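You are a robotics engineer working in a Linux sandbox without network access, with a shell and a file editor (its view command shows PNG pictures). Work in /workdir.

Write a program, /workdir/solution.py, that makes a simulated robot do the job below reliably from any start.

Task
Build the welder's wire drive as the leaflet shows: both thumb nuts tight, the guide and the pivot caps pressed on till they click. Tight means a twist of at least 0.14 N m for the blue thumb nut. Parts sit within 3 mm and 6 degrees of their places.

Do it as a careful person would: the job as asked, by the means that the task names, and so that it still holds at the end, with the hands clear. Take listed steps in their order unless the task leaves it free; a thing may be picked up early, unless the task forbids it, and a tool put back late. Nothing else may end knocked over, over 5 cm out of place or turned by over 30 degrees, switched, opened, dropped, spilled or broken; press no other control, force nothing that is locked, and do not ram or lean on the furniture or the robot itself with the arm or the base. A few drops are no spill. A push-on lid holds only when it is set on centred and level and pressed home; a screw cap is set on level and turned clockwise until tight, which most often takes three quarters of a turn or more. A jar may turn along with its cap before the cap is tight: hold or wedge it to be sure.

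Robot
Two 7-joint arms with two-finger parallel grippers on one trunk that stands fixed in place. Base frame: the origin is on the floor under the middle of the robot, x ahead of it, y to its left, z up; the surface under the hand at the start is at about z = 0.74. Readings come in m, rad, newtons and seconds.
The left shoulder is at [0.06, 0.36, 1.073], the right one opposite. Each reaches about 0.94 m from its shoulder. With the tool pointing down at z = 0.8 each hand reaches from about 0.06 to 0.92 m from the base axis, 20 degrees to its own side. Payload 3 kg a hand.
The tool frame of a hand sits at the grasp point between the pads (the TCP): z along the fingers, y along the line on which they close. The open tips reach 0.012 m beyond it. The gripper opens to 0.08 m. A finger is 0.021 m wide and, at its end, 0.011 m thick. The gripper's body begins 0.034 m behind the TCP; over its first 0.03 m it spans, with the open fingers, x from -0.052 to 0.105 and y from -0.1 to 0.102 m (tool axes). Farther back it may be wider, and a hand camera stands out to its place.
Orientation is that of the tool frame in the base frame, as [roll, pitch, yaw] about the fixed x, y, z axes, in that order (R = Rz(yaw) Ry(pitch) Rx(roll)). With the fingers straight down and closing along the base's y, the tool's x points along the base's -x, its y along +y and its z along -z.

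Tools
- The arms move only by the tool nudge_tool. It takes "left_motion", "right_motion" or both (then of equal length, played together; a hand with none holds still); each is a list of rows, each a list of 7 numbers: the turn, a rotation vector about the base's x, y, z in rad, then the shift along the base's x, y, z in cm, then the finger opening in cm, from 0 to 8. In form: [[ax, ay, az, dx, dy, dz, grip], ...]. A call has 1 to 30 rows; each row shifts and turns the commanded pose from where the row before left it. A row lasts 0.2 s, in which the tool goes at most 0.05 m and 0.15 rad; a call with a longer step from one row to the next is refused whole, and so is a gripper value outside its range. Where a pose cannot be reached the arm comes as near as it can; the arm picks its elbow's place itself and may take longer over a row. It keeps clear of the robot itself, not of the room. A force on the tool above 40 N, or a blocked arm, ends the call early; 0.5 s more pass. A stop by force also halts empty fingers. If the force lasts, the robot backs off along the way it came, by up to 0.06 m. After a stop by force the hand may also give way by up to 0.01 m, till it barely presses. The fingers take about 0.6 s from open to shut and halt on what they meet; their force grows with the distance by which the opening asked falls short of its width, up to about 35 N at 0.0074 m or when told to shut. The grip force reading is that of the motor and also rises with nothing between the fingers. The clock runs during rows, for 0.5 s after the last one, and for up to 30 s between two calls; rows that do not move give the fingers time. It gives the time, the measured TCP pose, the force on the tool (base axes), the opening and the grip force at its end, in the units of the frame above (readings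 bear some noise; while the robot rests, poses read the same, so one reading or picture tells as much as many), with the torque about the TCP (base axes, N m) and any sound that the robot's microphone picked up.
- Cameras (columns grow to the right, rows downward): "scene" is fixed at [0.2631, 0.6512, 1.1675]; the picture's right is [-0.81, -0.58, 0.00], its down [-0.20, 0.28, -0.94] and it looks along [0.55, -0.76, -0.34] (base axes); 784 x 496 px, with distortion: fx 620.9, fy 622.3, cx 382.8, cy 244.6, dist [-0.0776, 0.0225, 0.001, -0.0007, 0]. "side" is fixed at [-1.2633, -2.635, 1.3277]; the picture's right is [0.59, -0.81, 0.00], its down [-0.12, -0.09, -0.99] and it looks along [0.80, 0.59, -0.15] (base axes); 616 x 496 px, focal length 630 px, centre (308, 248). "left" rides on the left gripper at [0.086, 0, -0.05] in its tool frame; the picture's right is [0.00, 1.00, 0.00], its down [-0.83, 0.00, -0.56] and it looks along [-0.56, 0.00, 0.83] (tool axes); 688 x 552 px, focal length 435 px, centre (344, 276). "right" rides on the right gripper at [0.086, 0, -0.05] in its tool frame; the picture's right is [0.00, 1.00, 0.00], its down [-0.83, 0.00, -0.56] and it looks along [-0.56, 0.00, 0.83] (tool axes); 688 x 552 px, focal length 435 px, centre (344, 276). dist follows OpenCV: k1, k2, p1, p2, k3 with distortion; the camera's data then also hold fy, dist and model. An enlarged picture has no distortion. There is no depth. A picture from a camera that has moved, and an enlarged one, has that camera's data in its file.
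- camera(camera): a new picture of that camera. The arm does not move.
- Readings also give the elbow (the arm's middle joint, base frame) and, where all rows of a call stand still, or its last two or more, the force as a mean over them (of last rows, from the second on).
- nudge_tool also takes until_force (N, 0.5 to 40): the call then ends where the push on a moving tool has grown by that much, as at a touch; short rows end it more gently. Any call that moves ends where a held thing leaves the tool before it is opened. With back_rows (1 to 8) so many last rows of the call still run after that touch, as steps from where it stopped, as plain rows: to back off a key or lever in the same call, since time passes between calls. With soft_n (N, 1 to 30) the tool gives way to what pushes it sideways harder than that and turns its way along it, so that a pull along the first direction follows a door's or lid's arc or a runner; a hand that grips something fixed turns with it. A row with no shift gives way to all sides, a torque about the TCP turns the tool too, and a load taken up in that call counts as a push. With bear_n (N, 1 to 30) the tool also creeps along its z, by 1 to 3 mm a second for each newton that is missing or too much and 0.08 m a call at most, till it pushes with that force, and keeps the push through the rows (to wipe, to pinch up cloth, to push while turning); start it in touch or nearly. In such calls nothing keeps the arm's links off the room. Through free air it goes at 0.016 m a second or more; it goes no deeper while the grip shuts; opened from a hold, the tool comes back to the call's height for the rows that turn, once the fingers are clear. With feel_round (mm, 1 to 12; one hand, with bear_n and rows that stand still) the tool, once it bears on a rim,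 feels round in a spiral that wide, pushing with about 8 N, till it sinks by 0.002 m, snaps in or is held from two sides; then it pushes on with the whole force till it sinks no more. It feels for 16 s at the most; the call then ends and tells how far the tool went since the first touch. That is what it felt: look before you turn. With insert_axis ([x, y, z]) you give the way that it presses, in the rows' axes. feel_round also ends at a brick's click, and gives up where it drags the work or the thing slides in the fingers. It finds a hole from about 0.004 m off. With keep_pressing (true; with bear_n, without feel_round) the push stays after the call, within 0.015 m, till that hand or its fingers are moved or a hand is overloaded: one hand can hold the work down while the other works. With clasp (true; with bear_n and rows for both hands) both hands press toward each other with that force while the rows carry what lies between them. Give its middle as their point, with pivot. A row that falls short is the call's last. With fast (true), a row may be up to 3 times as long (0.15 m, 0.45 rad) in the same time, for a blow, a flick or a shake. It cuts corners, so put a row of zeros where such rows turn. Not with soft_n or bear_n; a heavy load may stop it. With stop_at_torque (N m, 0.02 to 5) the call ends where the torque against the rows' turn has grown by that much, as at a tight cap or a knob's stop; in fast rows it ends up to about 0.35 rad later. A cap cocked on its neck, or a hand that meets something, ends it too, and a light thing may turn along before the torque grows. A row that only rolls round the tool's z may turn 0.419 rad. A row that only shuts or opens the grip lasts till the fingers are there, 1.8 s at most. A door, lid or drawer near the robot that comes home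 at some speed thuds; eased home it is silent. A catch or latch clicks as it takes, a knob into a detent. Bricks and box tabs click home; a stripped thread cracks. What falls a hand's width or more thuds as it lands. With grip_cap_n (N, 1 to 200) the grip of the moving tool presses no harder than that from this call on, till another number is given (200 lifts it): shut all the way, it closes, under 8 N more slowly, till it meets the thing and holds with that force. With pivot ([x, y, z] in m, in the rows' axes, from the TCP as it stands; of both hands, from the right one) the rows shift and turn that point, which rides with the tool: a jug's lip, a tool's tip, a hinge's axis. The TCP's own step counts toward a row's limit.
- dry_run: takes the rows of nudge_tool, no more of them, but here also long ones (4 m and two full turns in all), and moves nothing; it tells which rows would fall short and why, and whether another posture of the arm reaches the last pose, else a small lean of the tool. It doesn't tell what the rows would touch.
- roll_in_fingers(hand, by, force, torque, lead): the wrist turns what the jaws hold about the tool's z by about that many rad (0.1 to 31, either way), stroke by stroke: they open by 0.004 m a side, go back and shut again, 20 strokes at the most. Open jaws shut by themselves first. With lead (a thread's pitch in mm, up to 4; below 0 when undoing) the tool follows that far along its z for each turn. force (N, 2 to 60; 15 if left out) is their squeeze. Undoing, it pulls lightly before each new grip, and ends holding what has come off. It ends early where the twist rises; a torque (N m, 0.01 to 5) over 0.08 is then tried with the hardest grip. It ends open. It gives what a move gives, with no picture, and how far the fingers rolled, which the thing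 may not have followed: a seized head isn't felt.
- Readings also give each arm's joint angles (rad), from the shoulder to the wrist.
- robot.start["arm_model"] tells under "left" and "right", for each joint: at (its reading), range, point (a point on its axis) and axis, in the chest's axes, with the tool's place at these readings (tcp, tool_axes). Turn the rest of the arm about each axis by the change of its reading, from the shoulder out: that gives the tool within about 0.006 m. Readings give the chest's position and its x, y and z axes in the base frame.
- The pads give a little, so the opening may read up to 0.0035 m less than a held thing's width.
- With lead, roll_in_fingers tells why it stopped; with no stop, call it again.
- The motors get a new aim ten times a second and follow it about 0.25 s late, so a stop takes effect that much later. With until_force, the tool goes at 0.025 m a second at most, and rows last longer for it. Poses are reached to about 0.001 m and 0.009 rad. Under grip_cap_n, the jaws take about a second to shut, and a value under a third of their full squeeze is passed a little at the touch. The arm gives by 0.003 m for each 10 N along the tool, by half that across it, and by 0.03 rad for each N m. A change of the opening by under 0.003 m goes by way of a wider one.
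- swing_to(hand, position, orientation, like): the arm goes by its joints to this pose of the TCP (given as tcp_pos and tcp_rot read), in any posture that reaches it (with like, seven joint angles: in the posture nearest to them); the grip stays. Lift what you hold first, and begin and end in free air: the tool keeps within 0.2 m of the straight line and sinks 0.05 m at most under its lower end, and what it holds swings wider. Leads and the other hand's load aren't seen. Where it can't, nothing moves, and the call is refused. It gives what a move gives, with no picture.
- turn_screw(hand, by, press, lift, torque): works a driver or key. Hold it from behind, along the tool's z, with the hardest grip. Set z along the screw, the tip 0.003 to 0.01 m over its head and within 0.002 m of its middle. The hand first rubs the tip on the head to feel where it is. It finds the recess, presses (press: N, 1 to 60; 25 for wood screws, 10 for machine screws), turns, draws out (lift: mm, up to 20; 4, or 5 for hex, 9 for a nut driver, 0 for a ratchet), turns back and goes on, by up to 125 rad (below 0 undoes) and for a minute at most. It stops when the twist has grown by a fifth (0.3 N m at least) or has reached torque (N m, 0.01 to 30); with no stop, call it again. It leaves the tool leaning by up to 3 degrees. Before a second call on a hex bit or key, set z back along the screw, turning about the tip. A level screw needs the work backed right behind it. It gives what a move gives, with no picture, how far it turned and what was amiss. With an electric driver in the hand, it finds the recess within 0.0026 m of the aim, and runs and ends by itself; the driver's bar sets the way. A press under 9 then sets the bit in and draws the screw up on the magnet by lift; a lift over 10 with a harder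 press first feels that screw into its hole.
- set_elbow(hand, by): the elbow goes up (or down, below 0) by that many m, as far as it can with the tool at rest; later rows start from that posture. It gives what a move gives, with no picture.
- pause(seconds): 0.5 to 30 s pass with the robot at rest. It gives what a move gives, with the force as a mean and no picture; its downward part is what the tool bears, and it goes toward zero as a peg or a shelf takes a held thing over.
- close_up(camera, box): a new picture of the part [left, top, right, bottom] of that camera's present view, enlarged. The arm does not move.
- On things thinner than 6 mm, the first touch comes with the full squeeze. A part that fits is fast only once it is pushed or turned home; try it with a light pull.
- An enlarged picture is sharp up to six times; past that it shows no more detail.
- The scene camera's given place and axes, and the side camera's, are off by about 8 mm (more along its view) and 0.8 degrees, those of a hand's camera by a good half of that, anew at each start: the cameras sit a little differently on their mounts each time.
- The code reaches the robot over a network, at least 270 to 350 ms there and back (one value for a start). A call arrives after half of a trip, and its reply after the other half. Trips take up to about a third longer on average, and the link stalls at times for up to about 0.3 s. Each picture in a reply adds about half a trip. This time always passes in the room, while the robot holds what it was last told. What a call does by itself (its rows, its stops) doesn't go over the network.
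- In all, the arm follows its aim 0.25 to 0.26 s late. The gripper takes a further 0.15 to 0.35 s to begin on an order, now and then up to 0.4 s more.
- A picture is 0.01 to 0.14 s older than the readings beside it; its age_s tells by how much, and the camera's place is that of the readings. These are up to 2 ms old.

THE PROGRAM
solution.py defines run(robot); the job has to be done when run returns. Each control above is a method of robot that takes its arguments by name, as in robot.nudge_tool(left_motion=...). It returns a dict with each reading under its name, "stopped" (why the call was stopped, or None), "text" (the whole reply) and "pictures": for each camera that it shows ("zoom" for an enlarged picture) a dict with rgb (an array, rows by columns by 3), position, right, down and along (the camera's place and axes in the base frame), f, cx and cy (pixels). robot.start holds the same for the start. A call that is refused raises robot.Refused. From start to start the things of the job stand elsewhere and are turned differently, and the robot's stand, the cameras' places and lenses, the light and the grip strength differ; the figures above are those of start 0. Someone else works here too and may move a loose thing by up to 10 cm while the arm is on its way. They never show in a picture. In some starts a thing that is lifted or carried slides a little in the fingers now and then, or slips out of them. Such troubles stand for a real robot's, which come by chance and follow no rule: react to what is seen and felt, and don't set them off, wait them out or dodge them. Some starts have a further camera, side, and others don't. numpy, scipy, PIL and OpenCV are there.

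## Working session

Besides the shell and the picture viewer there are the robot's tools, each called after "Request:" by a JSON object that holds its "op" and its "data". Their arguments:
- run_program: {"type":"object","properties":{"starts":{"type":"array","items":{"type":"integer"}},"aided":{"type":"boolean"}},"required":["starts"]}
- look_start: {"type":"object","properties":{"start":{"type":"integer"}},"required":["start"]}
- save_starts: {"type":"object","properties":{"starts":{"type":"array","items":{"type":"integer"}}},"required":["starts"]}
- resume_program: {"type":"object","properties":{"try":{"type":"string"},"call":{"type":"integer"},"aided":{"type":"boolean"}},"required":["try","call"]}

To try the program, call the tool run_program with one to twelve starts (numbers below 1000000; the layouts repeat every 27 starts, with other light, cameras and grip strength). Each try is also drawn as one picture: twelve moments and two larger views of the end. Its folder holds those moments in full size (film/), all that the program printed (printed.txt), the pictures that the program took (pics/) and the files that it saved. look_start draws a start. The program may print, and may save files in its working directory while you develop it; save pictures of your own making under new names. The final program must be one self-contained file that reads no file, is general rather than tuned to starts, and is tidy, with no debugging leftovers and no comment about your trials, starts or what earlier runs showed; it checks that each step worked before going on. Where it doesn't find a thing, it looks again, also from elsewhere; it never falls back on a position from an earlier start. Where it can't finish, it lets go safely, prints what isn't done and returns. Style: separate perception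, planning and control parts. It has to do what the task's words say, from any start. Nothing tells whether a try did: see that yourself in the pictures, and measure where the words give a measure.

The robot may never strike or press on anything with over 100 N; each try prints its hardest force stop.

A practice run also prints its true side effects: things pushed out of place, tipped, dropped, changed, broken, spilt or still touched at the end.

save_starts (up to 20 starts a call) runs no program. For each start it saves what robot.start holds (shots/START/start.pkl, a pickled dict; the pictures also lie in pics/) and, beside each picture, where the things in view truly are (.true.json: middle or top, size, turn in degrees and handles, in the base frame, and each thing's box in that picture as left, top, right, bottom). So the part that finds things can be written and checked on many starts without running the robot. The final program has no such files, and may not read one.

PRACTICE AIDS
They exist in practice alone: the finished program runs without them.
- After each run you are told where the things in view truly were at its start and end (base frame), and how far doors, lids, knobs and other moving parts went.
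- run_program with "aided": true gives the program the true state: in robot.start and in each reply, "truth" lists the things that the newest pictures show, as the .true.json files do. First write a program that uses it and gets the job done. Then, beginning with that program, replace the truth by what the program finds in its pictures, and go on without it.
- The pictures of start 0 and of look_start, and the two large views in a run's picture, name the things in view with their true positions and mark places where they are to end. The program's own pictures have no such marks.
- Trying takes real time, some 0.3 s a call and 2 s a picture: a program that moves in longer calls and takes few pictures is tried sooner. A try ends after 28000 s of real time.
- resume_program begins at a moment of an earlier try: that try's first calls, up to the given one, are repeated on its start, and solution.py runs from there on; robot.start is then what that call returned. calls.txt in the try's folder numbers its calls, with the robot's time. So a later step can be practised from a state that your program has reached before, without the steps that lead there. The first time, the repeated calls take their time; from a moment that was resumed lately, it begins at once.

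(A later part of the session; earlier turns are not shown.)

View /workdir/v/a.png

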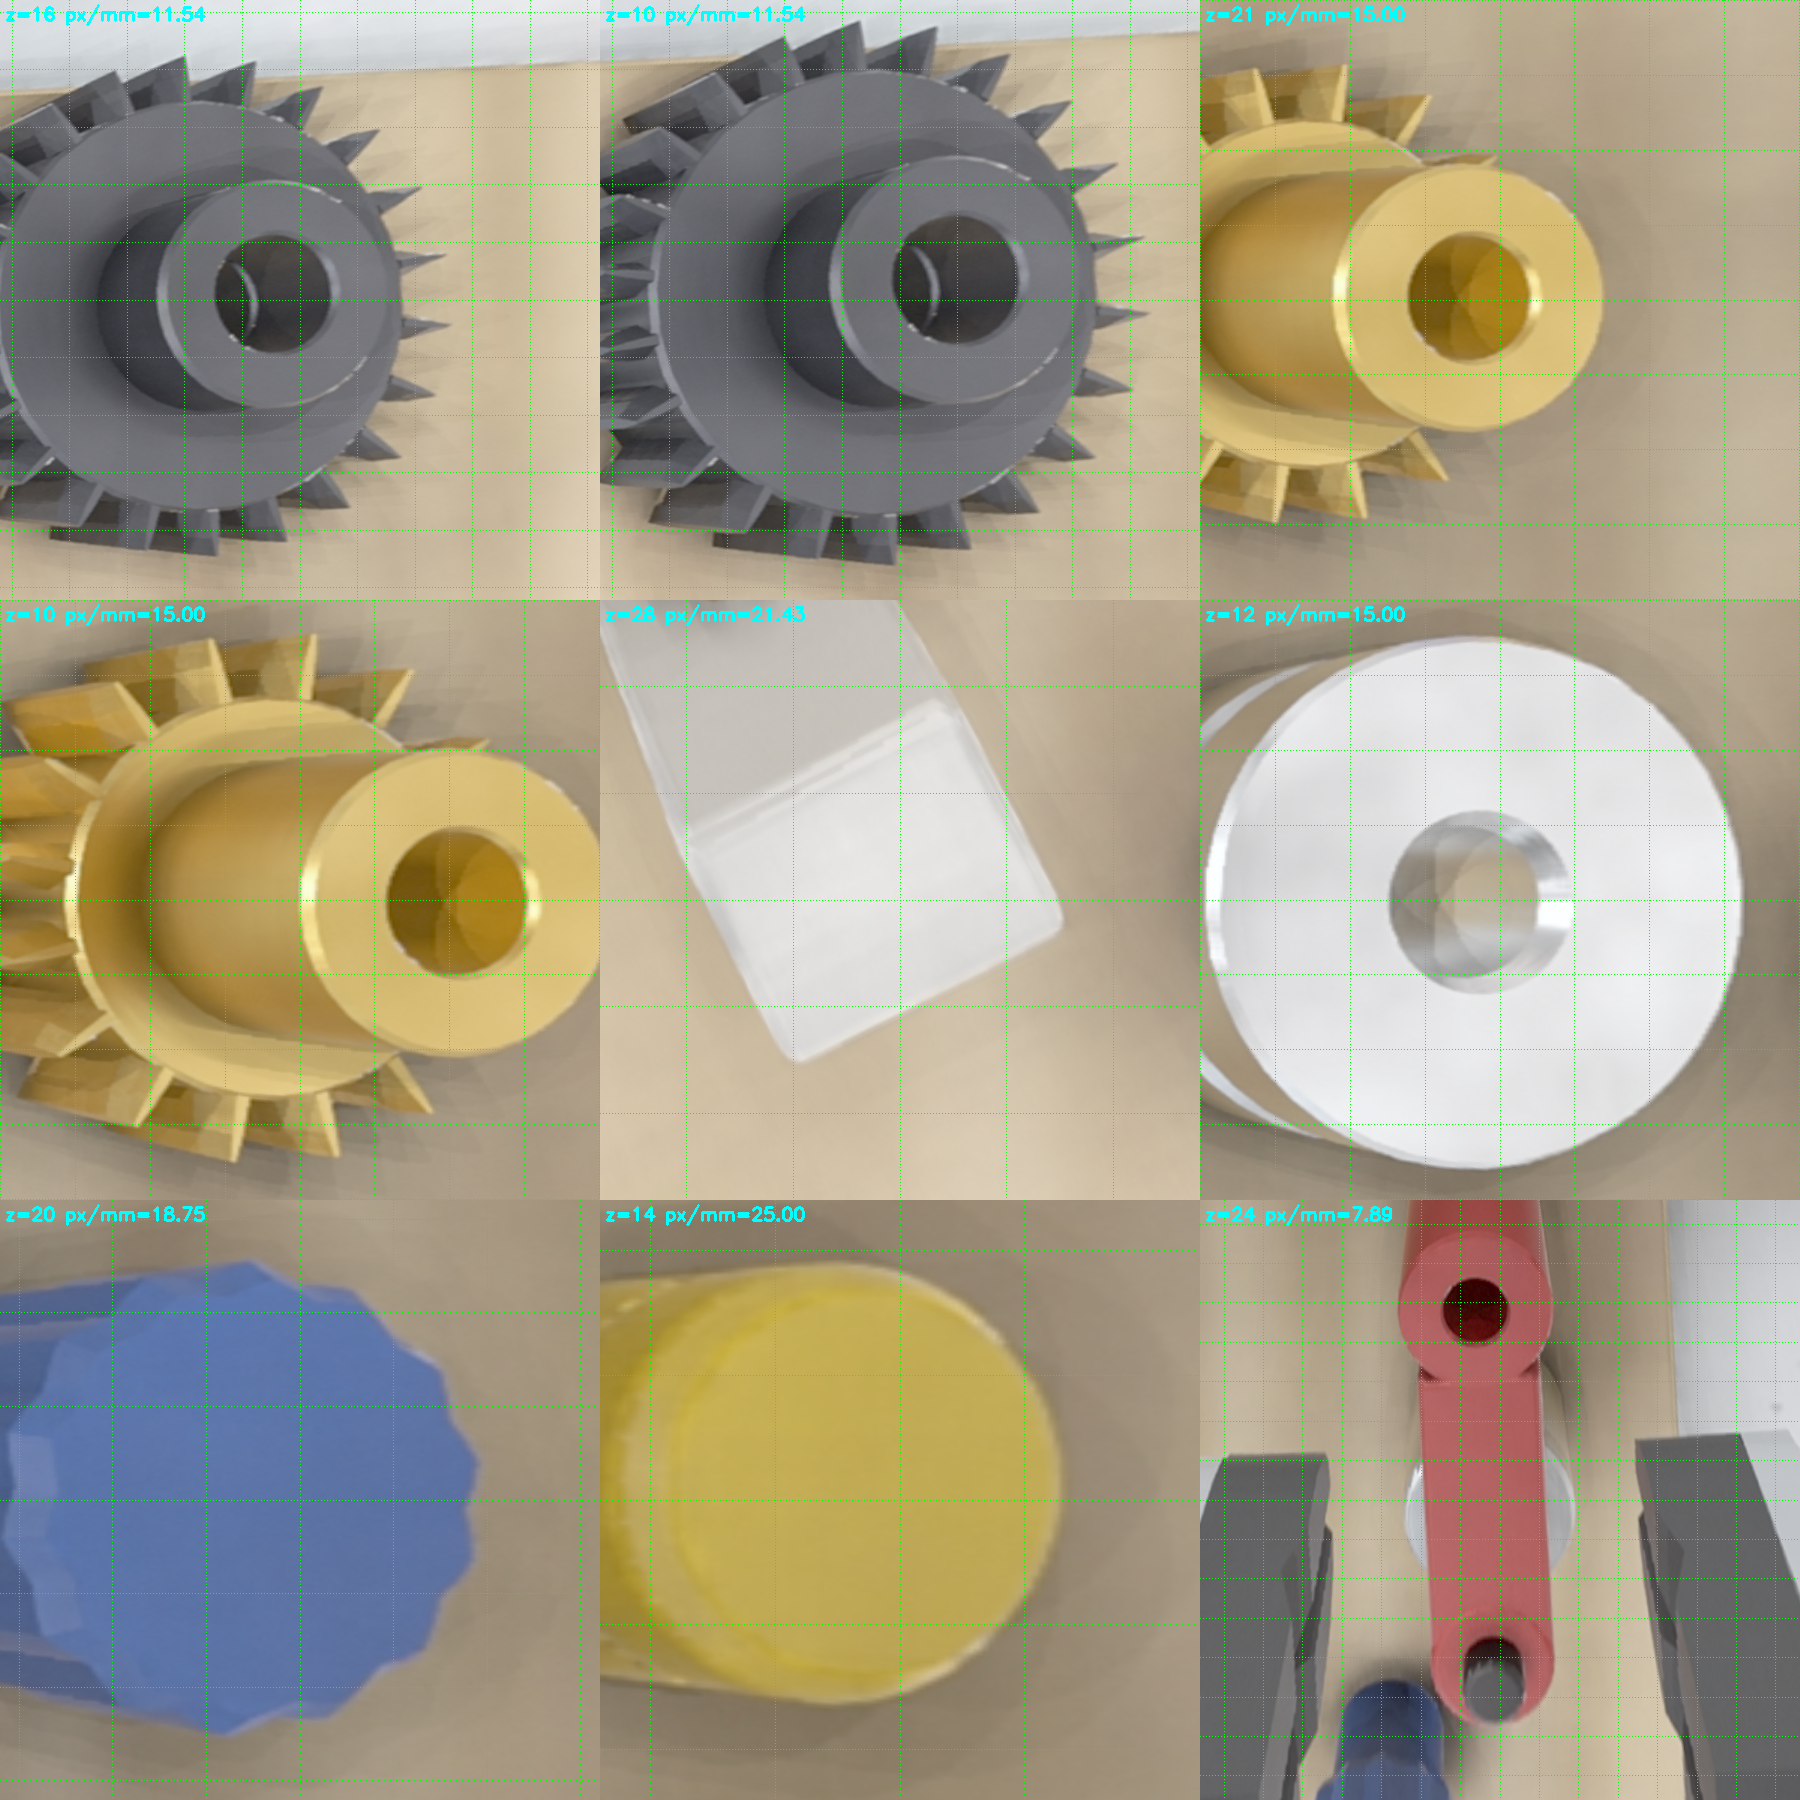

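```bash
cd /workdir; ls; ls src tools runs; cat src/a_model.py src/b_view.py
```

```text
pics
runs
shots
solution.py
src
start0
tools
v
runs:
003_start8
004_start1
005_start1
007_start1
008_start9
009_start9
010_start27
010_start32
010_start33
010_start35
010_start41
010_start46

src:
a_model.py
b_view.py
b_view2.py
c_plan.py
d_control.py

tools:
dev.py
lay.py
sheet.py
show.py
tab.py
xlib.py
"""Builds the welder's wire drive with a two-armed robot.

The file has five parts: the model (sizes of the robot and of the parts), perception,
planning, control, and the job that ties them together. Lengths are in metres.
"""
from dataclasses import dataclass, field, replace
from itertools import combinations

import cv2
import numpy as np
from scipy.ndimage import gaussian_filter1d, map_coordinates
from scipy.optimize import least_squares
from scipy.spatial.transform import Rotation

# ======================================================================================
# Model
# ======================================================================================

MM = 0.001
DEG = np.pi / 180
UP = np.array([0.0, 0.0, 1.0])

# The robot. Tool axes: z along the fingers, y along the closing line, x toward the camera.
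SHOULDER = {"left": np.array([0.06, 0.36, 1.073]), "right": np.array([0.06, -0.36, 1.073])}
YAW_RANGE = {"left": (-3.648, 2.077), "right": (-2.077, 3.648)}  # from the arm's bearing
ARM_LENGTH, WRIST_OFFSET, WRIST_TO_TCP = 0.719, 0.088, 0.207
TOOL_DOWN = np.diag([-1.0, 1.0, -1.0])
CAMERA_AT = np.array([0.086, 0.0, -0.05])
CAMERA_ALONG = np.array([-0.5623, 0.0, 0.827])
CAMERA_TILT = 34.2 * DEG
TIP = 12 * MM
FULL_OPEN = 80 * MM

TABLE_Z = 0.74
BOARD_HEIGHT, BOARD_HALF = 20 * MM, 125 * MM
PLATE_HEIGHT = 46 * MM

# The plate's frame: origin in the middle of its top face, x along its length, y to the motor.
SCREWS = np.array([[-90, -54, 1], [90, -54, 1], [90, 54, 1], [-90, 54, 1]]) * MM
SCREW_RADIUS = 3.5 * MM


def rot_z(angle):
    c, s = np.cos(angle), np.sin(angle)
    return np.array([[c, -s, 0.0], [s, c, 0.0], [0.0, 0.0, 1.0]])


def rot_y(angle):
    c, s = np.cos(angle), np.sin(angle)
    return np.array([[c, 0.0, s], [0.0, 1.0, 0.0], [-s, 0.0, c]])


def wrap(angle, period=2 * np.pi):
    return (angle + period / 2) % period - period / 2


def norm(vector):
    return np.linalg.norm(vector, axis=-1)


@dataclass
class Pose:
    """Place and turn about the vertical of a thing that stands upright."""
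    pos: np.ndarray
    yaw: float = 0.0

    def place(self, local):
        return self.pos + np.asarray(local) @ rot_z(self.yaw).T

    def local(self, points):
        return (np.asarray(points) - self.pos) @ rot_z(self.yaw)


@dataclass
class ToolPose:
    """Pose of a hand. At yaw 0 its camera is on the robot's side; a positive lean
    swings the fingertips away from the camera, about the closing line."""
    pos: np.ndarray
    yaw: float = 0.0
    lean: float = 0.0

    @property
    def axes(self):
        return rot_z(self.yaw) @ rot_y(-self.lean) @ TOOL_DOWN

    def shifted(self, shift):
        return replace(self, pos=self.pos + shift)

    def raised(self, height):
        return self.shifted(height * UP)

    def blend(self, other, share):
        return ToolPose(self.pos + share * (other.pos - self.pos),
                        self.yaw + share * (other.yaw - self.yaw),
                        self.lean + share * (other.lean - self.lean))


@dataclass(frozen=True)
class Grip:
    """A way to hold a part: the jaws' width, the height of the fingertips over its foot,
    the middle between the pads on its x axis, and the closing line's angle to its y axis
    (None: any)."""
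    width: float
    tips: float
    offset: float = 0.0
    angle: float | None = None


@dataclass(frozen=True)
class Kind:
    """A kind of part. Its frame has the origin at the foot of its bore. `bulk` lists upright
    cylinders (x, y, radius, top) that cover it; `period` is the turn after which it looks
    the same (0: it is round)."""
    name: str
    height: float
    bulk: tuple
    grips: tuple
    period: float = 0.0


def millimetres(*rows):
    return tuple(tuple(value * MM for value in row) for row in rows)


GEAR = Kind("black roll gear", 16 * MM, millimetres((0, 0, 24, 10), (0, 0, 10, 16)), (Grip(48 * MM, 1.5 * MM),))
PINION = Kind("brass pinion", 21 * MM, millimetres((0, 0, 18, 10), (0, 0, 9, 21)), (Grip(18 * MM, 12 * MM),))
GUIDE = Kind("white wire guide", 28 * MM, millimetres((0, 0, 10.5, 28)),
             (Grip(15 * MM, 13 * MM, 0, 0.0), Grip(12 * MM, 20 * MM, 0, 90 * DEG)), np.pi)
ROLL = Kind("silver feed roll", 12 * MM, millimetres((0, 0, 18, 12)), (Grip(36 * MM, 2 * MM),))
NUT = Kind("blue thumb nut", 20 * MM, millimetres((0, 0, 13, 20)), (Grip(26 * MM, 9 * MM),))
ARM = Kind("red pressure arm", 26 * MM,
           millimetres((0, 0, 10, 26), (15, 0, 9, 26), (25, 0, 9, 26), (35, 0, 9, 26), (45, 0, 8, 27), (45, 0, 13, 12)),
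           (Grip(20 * MM, 10 * MM, 0, 0.0), Grip(63 * MM, 16 * MM, 21.5 * MM, 90 * DEG)), 2 * np.pi)
CAP = Kind("yellow pivot cap", 14 * MM, millimetres((0, 0, 9, 14)), (Grip(18 * MM, 3 * MM),))
KINDS = (GEAR, PINION, GUIDE, ROLL, NUT, ARM, CAP)


@dataclass(frozen=True)
class Seat:
    """Where a part belongs in the plate's frame, and the height of the pin that it goes on."""
    kind: Kind
    x: float
    y: float
    z: float
    pin_top: float
    yaw: float = 0.0

    def on(self, plate):
        return Pose(plate.place([self.x, self.y, self.z]), plate.yaw + self.yaw)


def seat(kind, x, y, z, pin_top, yaw=0):
    return Seat(kind, x * MM, y * MM, z * MM, pin_top * MM, yaw * DEG)


# The leaflet's steps, in their order.
STEPS = (
    (seat(GEAR, -30, -8, 0, 34), seat(GEAR, 30, -8, 0, 34)),
    (seat(PINION, 0, -32, 0, 18),),
    (seat(GUIDE, 0, 11, 6, 15),),
    (seat(ROLL, -30, -8, 16, 34), seat(ROLL, 30, -8, 16, 34)),
    (seat(NUT, -30, -8, 28, 34), seat(NUT, 30, -8, 28, 34)),
    (seat(ARM, -75, 24.5, 16, 49), seat(ARM, 75, 24.5, 16, 49, 180)),
    (seat(CAP, -75, 24.5, 42, 49), seat(CAP, 75, 24.5, 42, 49)),
)

# What stands on the bare plate, and the plate itself with its motor, as (x, y, radius, top).
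PLATE_PINS = millimetres((-30, -8, 5, 34), (30, -8, 5, 34), (0, -32, 4, 18), (-75, 24.5, 4, 49), (75, 24.5, 4, 49),
                         (-50, 36.5, 3, 38), (50, 36.5, 3, 38))
PLATE_BULK = PLATE_PINS + millimetres(
    (0, 11, 8, 15), (-75, 24.5, 10, 16), (75, 24.5, 10, 16), (-94.5, 6.5, 9, 28), (94.5, 6.5, 9, 28),
    *((x, y, 24, 0) for x in np.linspace(-85, 85, 7) for y in np.linspace(-48, 48, 4)),
    (40, 80, 24, -4), (40, 102, 26, -4))


@dataclass(eq=False)
class Part:
    kind: Kind
    pose: Pose


def placed_bulk(bulk, pose):
    """Cylinders of a thing as rows of (x, y, top, radius) in the base frame."""
    bulk = np.array(bulk)
    return np.column_stack([pose.place(bulk[:, [0, 1, 3]]), bulk[:, 2]])


# ======================================================================================
# Perception
# ======================================================================================

class View:
    """A picture of a hand camera. `mount` corrects the camera's given place (three shifts
    and three turns in its own axes). Pixel (0, 0) is the middle of the first pixel."""

    def __init__(self, picture, mount=np.zeros(6)):
        self.picture = picture
        self.rgb = picture["rgb"]
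        self.f = picture["f"]
        self.centre = np.array([picture["cx"], picture["cy"]]) - 0.5
        given = np.column_stack([picture["right"], picture["down"], picture["along"]])
        u, _, vt = np.linalg.svd(given)
        given = u @ vt
        self.origin = np.asarray(picture["position"]) + given @ mount[:3]
        self.axes = given @ Rotation.from_rotvec(mount[3:]).as_matrix()

    def depth(self, points):
        return (np.asarray(points) - self.origin) @ self.axes[:, 2]

    def project(self, points):
        q = (np.asarray(points) - self.origin) @ self.axes
        return self.centre + self.f * q[..., :2] / np.maximum(q[..., 2:], 1e-3)

    def to_level(self, pixels, z):
        q = (np.asarray(pixels, float) - self.centre) / self.f
        rays = np.concatenate([q, np.ones_like(q[..., :1])], axis=-1) @ self.axes.T
        return self.origin + rays * (z - self.origin[2]) / np.minimum(rays[..., 2:], -1e-3)

    def inside(self, pixels, margin=0):
        height, width = self.rgb.shape[:2]
        u, v = pixels[..., 0], pixels[..., 1]
        return (u >= margin) & (u <= width - 1 - margin) & (v >= margin) & (v <= height - 1 - margin)

    def sample(self, pixels, image=None):
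        """Colours (or the values of another image) at these pixels."""
        image = self.rgb if image is None else image
        where = [pixels[..., 1], pixels[..., 0]]
        if image.ndim == 2:
            return map_coordinates(image, where, order=1, mode="nearest", output=float)
        return np.stack([self.sample(pixels, image[..., k]) for k in range(image.shape[2])], axis=-1)

    def grey(self):
        return self.rgb.astype(np.float32).mean(axis=2)


# ---- the plate -----------------------------------------------------------------------

def find_screw_heads(view, z):
    """Pixels of the dark round spots that have the size of a screw head at this height."""
    grey = cv2.GaussianBlur(view.grey(), (0, 0), 0.7)
    reach = int(np.clip(5 * view.f * SCREW_RADIUS / (view.origin[2] - z), 15, 151)) | 1
    ground = cv2.morphologyEx(grey, cv2.MORPH_CLOSE, np.ones((reach, reach), np.uint8))
    count, labels, stats, centres = cv2.connectedComponentsWithStats((grey < 0.55 * ground).astype(np.uint8))
    heads = []
    for k in range(1, count):
        left, top, width, height, area = stats[k]
        if area < 12 or not view.inside(np.array([[left, top], [left + width, top + height]]), 5).all():
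            continue
        rows, columns = np.nonzero(labels[top:top + height, left:left + width] == k)
        spot = view.to_level(np.column_stack([columns + left, rows + top]), z)[:, :2]
        radii = 2 * np.sqrt(np.maximum(np.linalg.eigvalsh(np.cov(spot.T)), 0)) / SCREW_RADIUS
        if radii[0] < 0.72 or radii[1] > 1.45:
            continue
        window = np.s_[top - 5:top + height + 5, left - 5:left + width + 5]
        core = (labels[window] == k).astype(np.uint8)
        near = cv2.dilate(core, np.ones((5, 5), np.uint8))
        rim = cv2.dilate(core, np.ones((7, 7), np.uint8)) > near
        patch = grey[window]
        dark, light = np.percentile(patch[core > 0], 30), np.median(patch[rim])
        if dark > 0.5 * light or np.percentile(patch[rim], 5) < 0.65 * light:
            continue
        weight = np.clip(((light - patch) / (light - dark) - 0.25) / 0.5, 0, 1) * near
        rows, columns = np.indices(patch.shape)
        heads.append(np.array([(weight * columns).sum(), (weight * rows).sum()]) / weight.sum() + [left - 5, top - 5])
    return np.array(heads).reshape(-1, 2)


def fit_flat(local, seen):
    """The upright pose that best lays the local points on the seen ones."""
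    a, b = local - local.mean(axis=0), seen - seen.mean(axis=0)
    yaw = np.arctan2((a[:, 0] * b[:, 1] - a[:, 1] * b[:, 0]).sum(), (a[:, :2] * b[:, :2]).sum())
    return Pose(seen.mean(axis=0) - rot_z(yaw) @ local.mean(axis=0), yaw)


def match_screws(view, plate_z, tolerance, least=3):
    """The plate's pose, up to half a turn, from the pattern of its screws; with the pixel of each."""
    pixels = find_screw_heads(view, plate_z + SCREWS[0, 2])
    spots = view.to_level(pixels, plate_z + SCREWS[0, 2])
    best = None
    for i, j in combinations(range(len(spots)), 2):
        for a, b in ((0, 1), (1, 0), (1, 2), (2, 1)):
            if abs(norm(spots[i] - spots[j]) - norm(SCREWS[a] - SCREWS[b])) > tolerance:
                continue
            gaps = norm(fit_flat(SCREWS[[a, b]], spots[[i, j]]).place(SCREWS)[:, None] - spots)
            found = [k for k in range(4) if gaps[k].min() < 1.5 * tolerance]
            if len(found) < least:
                continue
            which = gaps[found].argmin(axis=1)
            pose = fit_flat(SCREWS[found], spots[which])
            rank = (len(found), -norm(pose.place(SCREWS[found]) - spots[which]).max())
            if best is None or rank > best[0]:
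                best = rank, pose, dict(zip(found, pixels[which]))
    return best and best[1:]


def turned_half(pose, screws):
    return Pose(pose.pos, wrap(pose.yaw + np.pi)), {(k + 2) % 4: pixel for k, pixel in screws.items()}


def calibrate_on_plate(sightings, plate):
    """Camera mount and plate pose from several (picture, screw pixels); also the residual in pixels."""
    def residuals(x):
        points = Pose(x[6:9], x[9]).place(SCREWS)
        errors = [View(picture, x[:6]).project(points[list(screws)]) - np.array(list(screws.values()))
                  for picture, screws in sightings]
        return np.concatenate([np.concatenate(errors).ravel(), 0.1 * x[:3] / (5 * MM), 0.1 * x[3:6] / (0.5 * DEG)])

    fit = least_squares(residuals, np.r_[np.zeros(6), plate.pos, plate.yaw], x_scale=MM, loss="soft_l1", f_scale=0.3)
    return fit.x[:6], Pose(fit.x[6:9], fit.x[9]), np.sqrt(np.mean(fit.fun[:-6] ** 2))
```

```bash
cd /workdir; cat src/b_view2.py src/c_plan.py src/d_control.py tools/dev.py
```

```text
# ---- outlines and their fit to a picture ---------------------------------------------

def ring(radius, z, x=0.0, near_side=False, span=(0, 360)):
    """Rows of (point, tangent, facing) along a level circle, from sizes in mm. An edge
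    with a facing is seen only from that side."""
    count = int(np.clip(3 * radius, 20, 44) * (span[1] - span[0]) / 360)
    angle = (span[0] + (span[1] - span[0]) * (np.arange(count) + 0.5) / count) * DEG
    out = np.column_stack([np.cos(angle), np.sin(angle), 0 * angle])
    return np.stack([(radius * out + [x, 0, z]) * MM, np.cross(UP, out), out * near_side], axis=1)


def stroke(start, end, facing=(0, 0, 0), count=9):
    start, end = np.array(start, float), np.array(end, float)
    points = start + np.linspace(0.12, 0.88, count)[:, None] * (end - start)
    along = (end - start) / norm(end - start)
    return np.stack([points * MM, np.tile(along, (count, 1)), np.tile(facing, (count, 1))], axis=1)


def box_rim(half_x, half_y, z, near_side=False):
    corners = np.array([[half_x, -half_y, z], [half_x, half_y, z], [-half_x, half_y, z], [-half_x, -half_y, z]])
    facings = np.array([[1, 0, 0], [0, 1, 0], [-1, 0, 0], [0, -1, 0]]) * near_side
    return np.concatenate([stroke(corners[k], corners[(k + 1) % 4], facings[k]) for k in range(4)])


def tones(view, blur):
    """The picture with its dark tones spread out, blurred by so many pixels."""
    return cv2.GaussianBlur(np.sqrt(view.rgb.astype(np.float32) + 6), (0, 0), blur)


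def project_outline(view, outline, pos, axes):
    """Pixels, unit normals and visibility of an outline that has this place and these axes."""
    points, tangents, facings = (outline[:, k] @ axes.T for k in range(3))
    points = points + np.asarray(pos)[..., None, :]
    pixels = view.project(points)
    along = view.project(points + 0.2 * MM * tangents) - pixels
    normals = along[..., ::-1] * [1, -1] / np.maximum(norm(along), 1e-9)[..., None]
    sight = view.origin - points
    facing = (facings * sight).sum(axis=-1) >= 0.2 * norm(facings) * norm(sight[..., :2])
    return pixels, normals, facing & view.inside(pixels, 2)


class EdgeField:
    """Strength and direction of the edges in a picture, for scoring outlines."""

    def __init__(self, view, blur):
        self.view = view
        image = tones(view, blur)
        du, dv = (cv2.Sobel(image, cv2.CV_32F, *order) * blur / 8 for order in ((1, 0), (0, 1)))
        doubled = (du ** 2 - dv ** 2).sum(axis=2) + 2j * (du * dv).sum(axis=2)
        strength = np.sqrt(np.abs(doubled))
        self.field = doubled / np.maximum(strength, 1e-6) / (strength + 0.3)

    def score(self, outline, places, axes, shown=None):
        """From 0 (no edges along the outline) toward 1, for each of the places."""
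        pixels, normals, seen = project_outline(self.view, outline, places, axes)
        if shown is not None:
            seen = seen & shown
        height, width = self.field.shape
        u, v = (np.clip(np.rint(pixels[..., k]).astype(int), 0, size - 1) for k, size in enumerate((width, height)))
        match = (self.field[v, u] * (normals[..., 0] - 1j * normals[..., 1]) ** 2).real
        return (match * seen).sum(axis=-1) / np.maximum(seen.sum(axis=-1), 0.35 * len(outline))


def nearest_edges(view, image, pixels, normals, reach):
    """For each pixel, the offset along its normal of a strong edge close by, and a weight."""
    offsets = np.linspace(-2.5 * reach, 2.5 * reach, 41)
    step = offsets[1] - offsets[0]
    profile = view.sample(pixels[:, None] + offsets[:, None] * normals[:, None], image)
    slope = norm(gaussian_filter1d(profile, max(0.7 / step, 0.8), axis=1, order=1, mode="nearest")) / step
    peak = (slope[:, 1:-1] >= slope[:, :-2]) & (slope[:, 1:-1] > slope[:, 2:])
    merit = np.sqrt(slope[:, 1:-1]) * np.exp(-0.5 * (offsets[1:-1] / reach) ** 2) * peak
    best = merit.argmax(axis=1) + 1
    rows = np.arange(len(pixels))
    before, at, after = (slope[rows, best + k] for k in (-1, 0, 1))
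    refined = offsets[best] + 0.5 * step * (before - after) / np.minimum(before - 2 * at + after, -1e-9)
    found = merit.max(axis=1) > 0
    return np.where(found, refined, 0), found * at / (at + 0.15)


def polish(view, outline, placement, start, spread, reach, shown=True):
    """Fits the numbers that `placement` turns into (place, axes), so that the outline lies on
    the picture's edges. They are expected within `spread` of zero. Gives them, and the share
    of the outline that found an edge."""
    image = tones(view, 0.8)
    x, spread = np.array(start, float), np.array(spread)
    scale = view.f / view.depth(placement(x)[0])
    tight = max(0.2 * MM * scale, 0.5)
    for band in (1.0, 0.6, 0.4):
        pixels, normals, seen = project_outline(view, outline, *placement(x))
        seen = seen & shown
        if seen.sum() < 10:
            return x, 0.0
        pixels, normals, used = pixels[seen], normals[seen], outline[seen, 0]
        offsets, weights = nearest_edges(view, image, pixels, normals, max(band * reach * scale, 1.0))

        def gaps(x):
            pos, axes = placement(x)
            return (((view.project(pos + used @ axes.T) - pixels) * normals).sum(axis=1) - offsets) / tight

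        x = least_squares(lambda x: np.r_[weights * np.arcsinh(gaps(x)), x / spread], x, x_scale=spread).x
    return x, float(np.mean((np.abs(gaps(x)) < 2) & (weights > 0.3)))


# ======================================================================================
# Planning
# ======================================================================================

def bearing(side, point):
    offset = point - SHOULDER[side]
    return np.arctan2(offset[1], offset[0])


def reach_to_spare(side, pose):
    """By how much the arm is short of its full stretch in this pose."""
    along = pose.axes[:, 2]
    flange = pose.pos - WRIST_TO_TCP * along - SHOULDER[side]
    axial = flange @ along
    return ARM_LENGTH - np.hypot(axial, norm(flange - axial * along) - WRIST_OFFSET)


def camera_pose(point, distance, yaw, lean):
    """The pose in which the hand's camera looks at the point from this distance."""
    pose = ToolPose(np.zeros(3), yaw, lean)
    return pose.shifted(point - pose.axes @ (CAMERA_AT + distance * CAMERA_ALONG))


REACH_MARGIN = 6 * MM
FINGER_HALF_WIDTH = 10.5 * MM
JAW_PLAY = 5 * MM
LEANS = np.array([0, -4, 4, -8, 8, -12, -16, -20, -24, -28, -32, -36]) * DEG


def can_reach(side, pose, margin=REACH_MARGIN):
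    low, high = YAW_RANGE[side]
    return low + 0.2 < pose.yaw - bearing(side, pose.pos) < high - 0.2 and reach_to_spare(side, pose) > margin


def hand_points(opening):
    """Points on the fingers and under the gripper's body, in the tool frame."""
    across = np.linspace(-FINGER_HALF_WIDTH, FINGER_HALF_WIDTH, 5)
    outline = millimetres((0, 12), (5.5, 12), (11, 12), (14, 2), (17, -8), (22, -20), (27, -30), (0, -8))
    fingers = [(x, sign * (opening / 2 + y), z) for x in across for y, z in outline for sign in (-1, 1)]
    body = [(x, y, -0.034) for x in (-0.04, -0.02, 0, 0.02, 0.04) for y in np.linspace(-0.1, 0.1, 17)]
    camera = [(x, y, -0.034) for x in (0.06, 0.075, 0.09, 0.105) for y in (-0.025, -0.012, 0, 0.012, 0.025)]
    return np.array(fingers + body + camera)


def clearance(pose, points, obstacles):
    """The least gap between the hand and upright cylinders that it comes down on from above."""
    points = pose.pos + points @ pose.axes.T
    beside = norm(points[:, None, :2] - obstacles[:, :2]) - obstacles[:, 3]
    return np.maximum(beside, points[:, None, 2] - obstacles[:, 2]).min(initial=1.0)


def grip_pose(part_pose, grip, yaw, lean):
    """The hand's pose that holds the part this way, its lowest corner at the grip's height."""
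    pose = ToolPose(part_pose.place([grip.offset, 0, grip.tips + FINGER_HALF_WIDTH * abs(np.sin(lean))]), yaw, lean)
    return pose.shifted(-TIP * pose.axes[:, 2])


def yaws_for(side, part_pose, grip):
    """The yaws within the wrist's range at which the jaws suit the part."""
    low, high = bearing(side, part_pose.pos) + np.array(YAW_RANGE[side])
    step, phase = (10 * DEG, 0.0) if grip.angle is None else (np.pi, part_pose.yaw + grip.angle)
    return phase + step * np.arange(np.ceil((low - phase) / step), np.floor((high - phase) / step) + 1)


def grip_options(side, part_pose, grip, lean, obstacles, rise=0.0):
    """Reachable poses of the hand on a part at this place, each with its clearance."""
    points = hand_points(min(grip.width + 2 * JAW_PLAY, FULL_OPEN))
    obstacles = obstacles[norm(obstacles[:, :2] - part_pose.pos[:2]) < 0.17]
    poses = (grip_pose(part_pose, grip, yaw, lean).raised(rise) for yaw in yaws_for(side, part_pose, grip))
    return [(pose, clearance(pose, points, obstacles)) for pose in poses if can_reach(side, pose)]


# ======================================================================================
# Control
# ======================================================================================

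class Hand:
    """One arm with its gripper and camera."""

    def __init__(self, robot, side):
        self.robot, self.side = robot, side
        self.mount = np.zeros(6)
        self.reply = robot.start
        self.opening_asked = FULL_OPEN if self.opening > FULL_OPEN - 2 * MM else self.opening
        self.aim_pos, self.aim_axes = self.pos, self.axes

    # ---- readings

    def reading(self, name):
        return self.reply[f"{self.side}_{name}"]

    @property
    def pos(self):
        return np.array(self.reading("tcp_pos"))

    @property
    def axes(self):
        return Rotation.from_euler("xyz", self.reading("tcp_rot")).as_matrix()

    @property
    def force(self):
        return np.array(self.reading("contact_force"))

    @property
    def opening(self):
        return self.reading("opening")

    @property
    def pose(self):
        axes = self.axes
        yaw = np.arctan2(-axes[0, 1], axes[1, 1])
        middle = bearing(self.side, self.pos) + np.mean(YAW_RANGE[self.side])
        return ToolPose(self.pos, middle + wrap(yaw - middle), np.arcsin(-axes[2, 0]))

    # ---- moves

    def play(self, rows, **options):
        """Runs rows of (turn, shift) and keeps track of the pose that the arm aims at."""
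        motion = [[*map(float, turn), *map(float, 100 * np.asarray(shift)), float(100 * self.opening_asked)]
                  for turn, shift in rows]
        self.reply = self.robot.nudge_tool(**{f"{self.side}_motion": motion}, **options)
        for turn, shift in rows:
            self.aim_pos = self.aim_pos + shift
            self.aim_axes = Rotation.from_rotvec(turn).as_matrix() @ self.aim_axes
        lag = Rotation.from_matrix(self.axes @ self.aim_axes.T).as_rotvec()
        if self.reply["stopped"] or "bear_n" in options or "soft_n" in options or norm(self.pos - self.aim_pos) > 6 * MM:
            self.aim_pos, self.aim_axes = self.pos, self.axes
        else:
            self.aim_pos = self.aim_pos + 0.35 * (self.pos - self.aim_pos)
            self.aim_axes = Rotation.from_rotvec(0.5 * lag).as_matrix() @ self.aim_axes
        return self.reply

    def rows_through(self, poses, step, turn_step=0.13):
        rows, start = [], replace(self.pose, pos=self.aim_pos)
        pos, axes = self.aim_pos, self.aim_axes
        for goal in poses:
            turn = np.hypot(goal.yaw - start.yaw, goal.lean - start.lean)
            count = int(max(1, np.ceil(norm(goal.pos - start.pos) / step), np.ceil(turn / turn_step)))
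            for k in range(1, count + 1):
                pose = start.blend(goal, k / count)
                rows.append((Rotation.from_matrix(pose.axes @ axes.T).as_rotvec(), pose.pos - pos))
                pos, axes = pose.pos, pose.axes
            start = goal
        return rows

    def move(self, *poses, step=0.04, opening=None, settle=2, **options):
        """Goes through the poses; tells whether the move ran to its end."""
        if opening is not None:
            self.opening_asked = min(opening, FULL_OPEN)
        rows = self.rows_through(poses, step) + STILL * settle
        for first in range(0, len(rows), 30):
            if self.play(rows[first:first + 30], **options)["stopped"]:
                return False
        return True

    def set_opening(self, opening, **options):
        self.opening_asked = min(opening, FULL_OPEN)
        return self.play(STILL * 2, **options)

    def rest(self, seconds=0.5):
        self.reply = self.robot.pause(seconds=seconds)

    # ---- pictures

    def look(self):
        return View(self.robot.camera(camera=self.side)["pictures"][self.side], self.mount)

    def zoom(self, point, radius):
        """An enlarged picture of a ball round this point."""
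        whole = self.robot.start["pictures"][self.side]
        height, width = whole["rgb"].shape[:2]
        camera = np.column_stack([[0, 1, 0], np.cross(CAMERA_ALONG, [0, 1, 0]), CAMERA_ALONG])
        q = (self.axes.T @ (point - self.pos) - CAMERA_AT) @ camera - self.mount[:3]
        middle = np.array([whole["cx"], whole["cy"]]) + whole["f"] * q[:2] / q[2]
        share = np.clip(2 * whole["f"] * radius * norm(q) / q[2] ** 2 / height, 1 / 6, 1)
        size = share * np.array([width, height])
        corner = np.clip(middle - size / 2, 0, [width, height] - size)
        box = [int(round(v)) for v in (*corner, *(corner + size))]
        return View(self.robot.close_up(camera=self.side, box=box)["pictures"]["zoom"], self.mount)


STILL = [(np.zeros(3), np.zeros(3))]

import pickle, os
np.set_printoptions(precision=2,suppress=True,linewidth=200)
LOG=[]
def keep(hand,view,tag,**k):
    LOG.append(dict(tag=tag,hand=hand.side,pic=view.picture,mount=hand.mount,p=hand.pos,R=hand.axes,opening=hand.opening,**k)); return view
def say(h,tag='',ref=None):
    r=h.reply; t=r['text'].split('\n'); ks=[l[:230] for l in t if not l.startswith(('left_','right_','chest','time_s','left joints','right joints'))]
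    p=h.pos-(ref if ref is not None else 0)
    print(f"{tag} t{r.get('time_s')} p{np.round(p*1000,1)} F{h.force} M{h.reading('moment')} o{h.opening*1000:.1f} g{h.reading('grasp_force')}",*ks)
def true_parts(truth):
    out=[]
    for t in truth:
        for k in KINDS:
            if k.name==t['name']:
                p=Pose(np.array([*t['centre'][:2],t['foot_top_z'][0]]),t['yaw']*DEG)
                if k is ARM: p=Pose(p.place([-0.024,0,0]),p.yaw)
                out.append(Part(k,p))
    return out
def true_plate(truth):
    t=[t for t in truth if t['name']=='drive plate'][0]
    p=Pose(np.array([*t['centre'][:2],0.786]),t['yaw']*DEG); return Pose(p.place([0,-0.028,0]),p.yaw)
def dev_calibrate(L,plate):
    S=[]; b=bearing('left',plate.pos)
    for yaw,lean in [(0,0),(70,0),(-60,0),(-120,-10),(-180,-34),(-180,-5)]:
        pose=camera_pose(plate.pos,0.24,b+yaw*DEG,lean*DEG)
        if not can_reach('left',pose): print('skip',yaw); continue
        L.move(pose,settle=4); v=keep(L,L.look(),'cal'); m=match_screws(v,0.786,6*MM)
        if not m: print('no match'); continue
        if abs(wrap(m[0].yaw-plate.yaw))>1.5: m=turned_half(*m)
        S.append((v.picture,m[1]))
    L.mount,plate,rms=calibrate_on_plate(S,plate)
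    print('mount',L.mount[:3]*1000,L.mount[3:]/DEG,'plate',plate.pos*1000,plate.yaw/DEG,'rms',rms,[len(s[1]) for s in S])
    return plate
def resume_fix(robot):
    if 'left_tcp_pos' not in robot.start: robot.start.update(robot.pause(seconds=0.5))
    robot.start['pictures']={h:dict(rgb=np.zeros((552,688,3)),f=434.6,cx=344,cy=276) for h in('left','right')}
```

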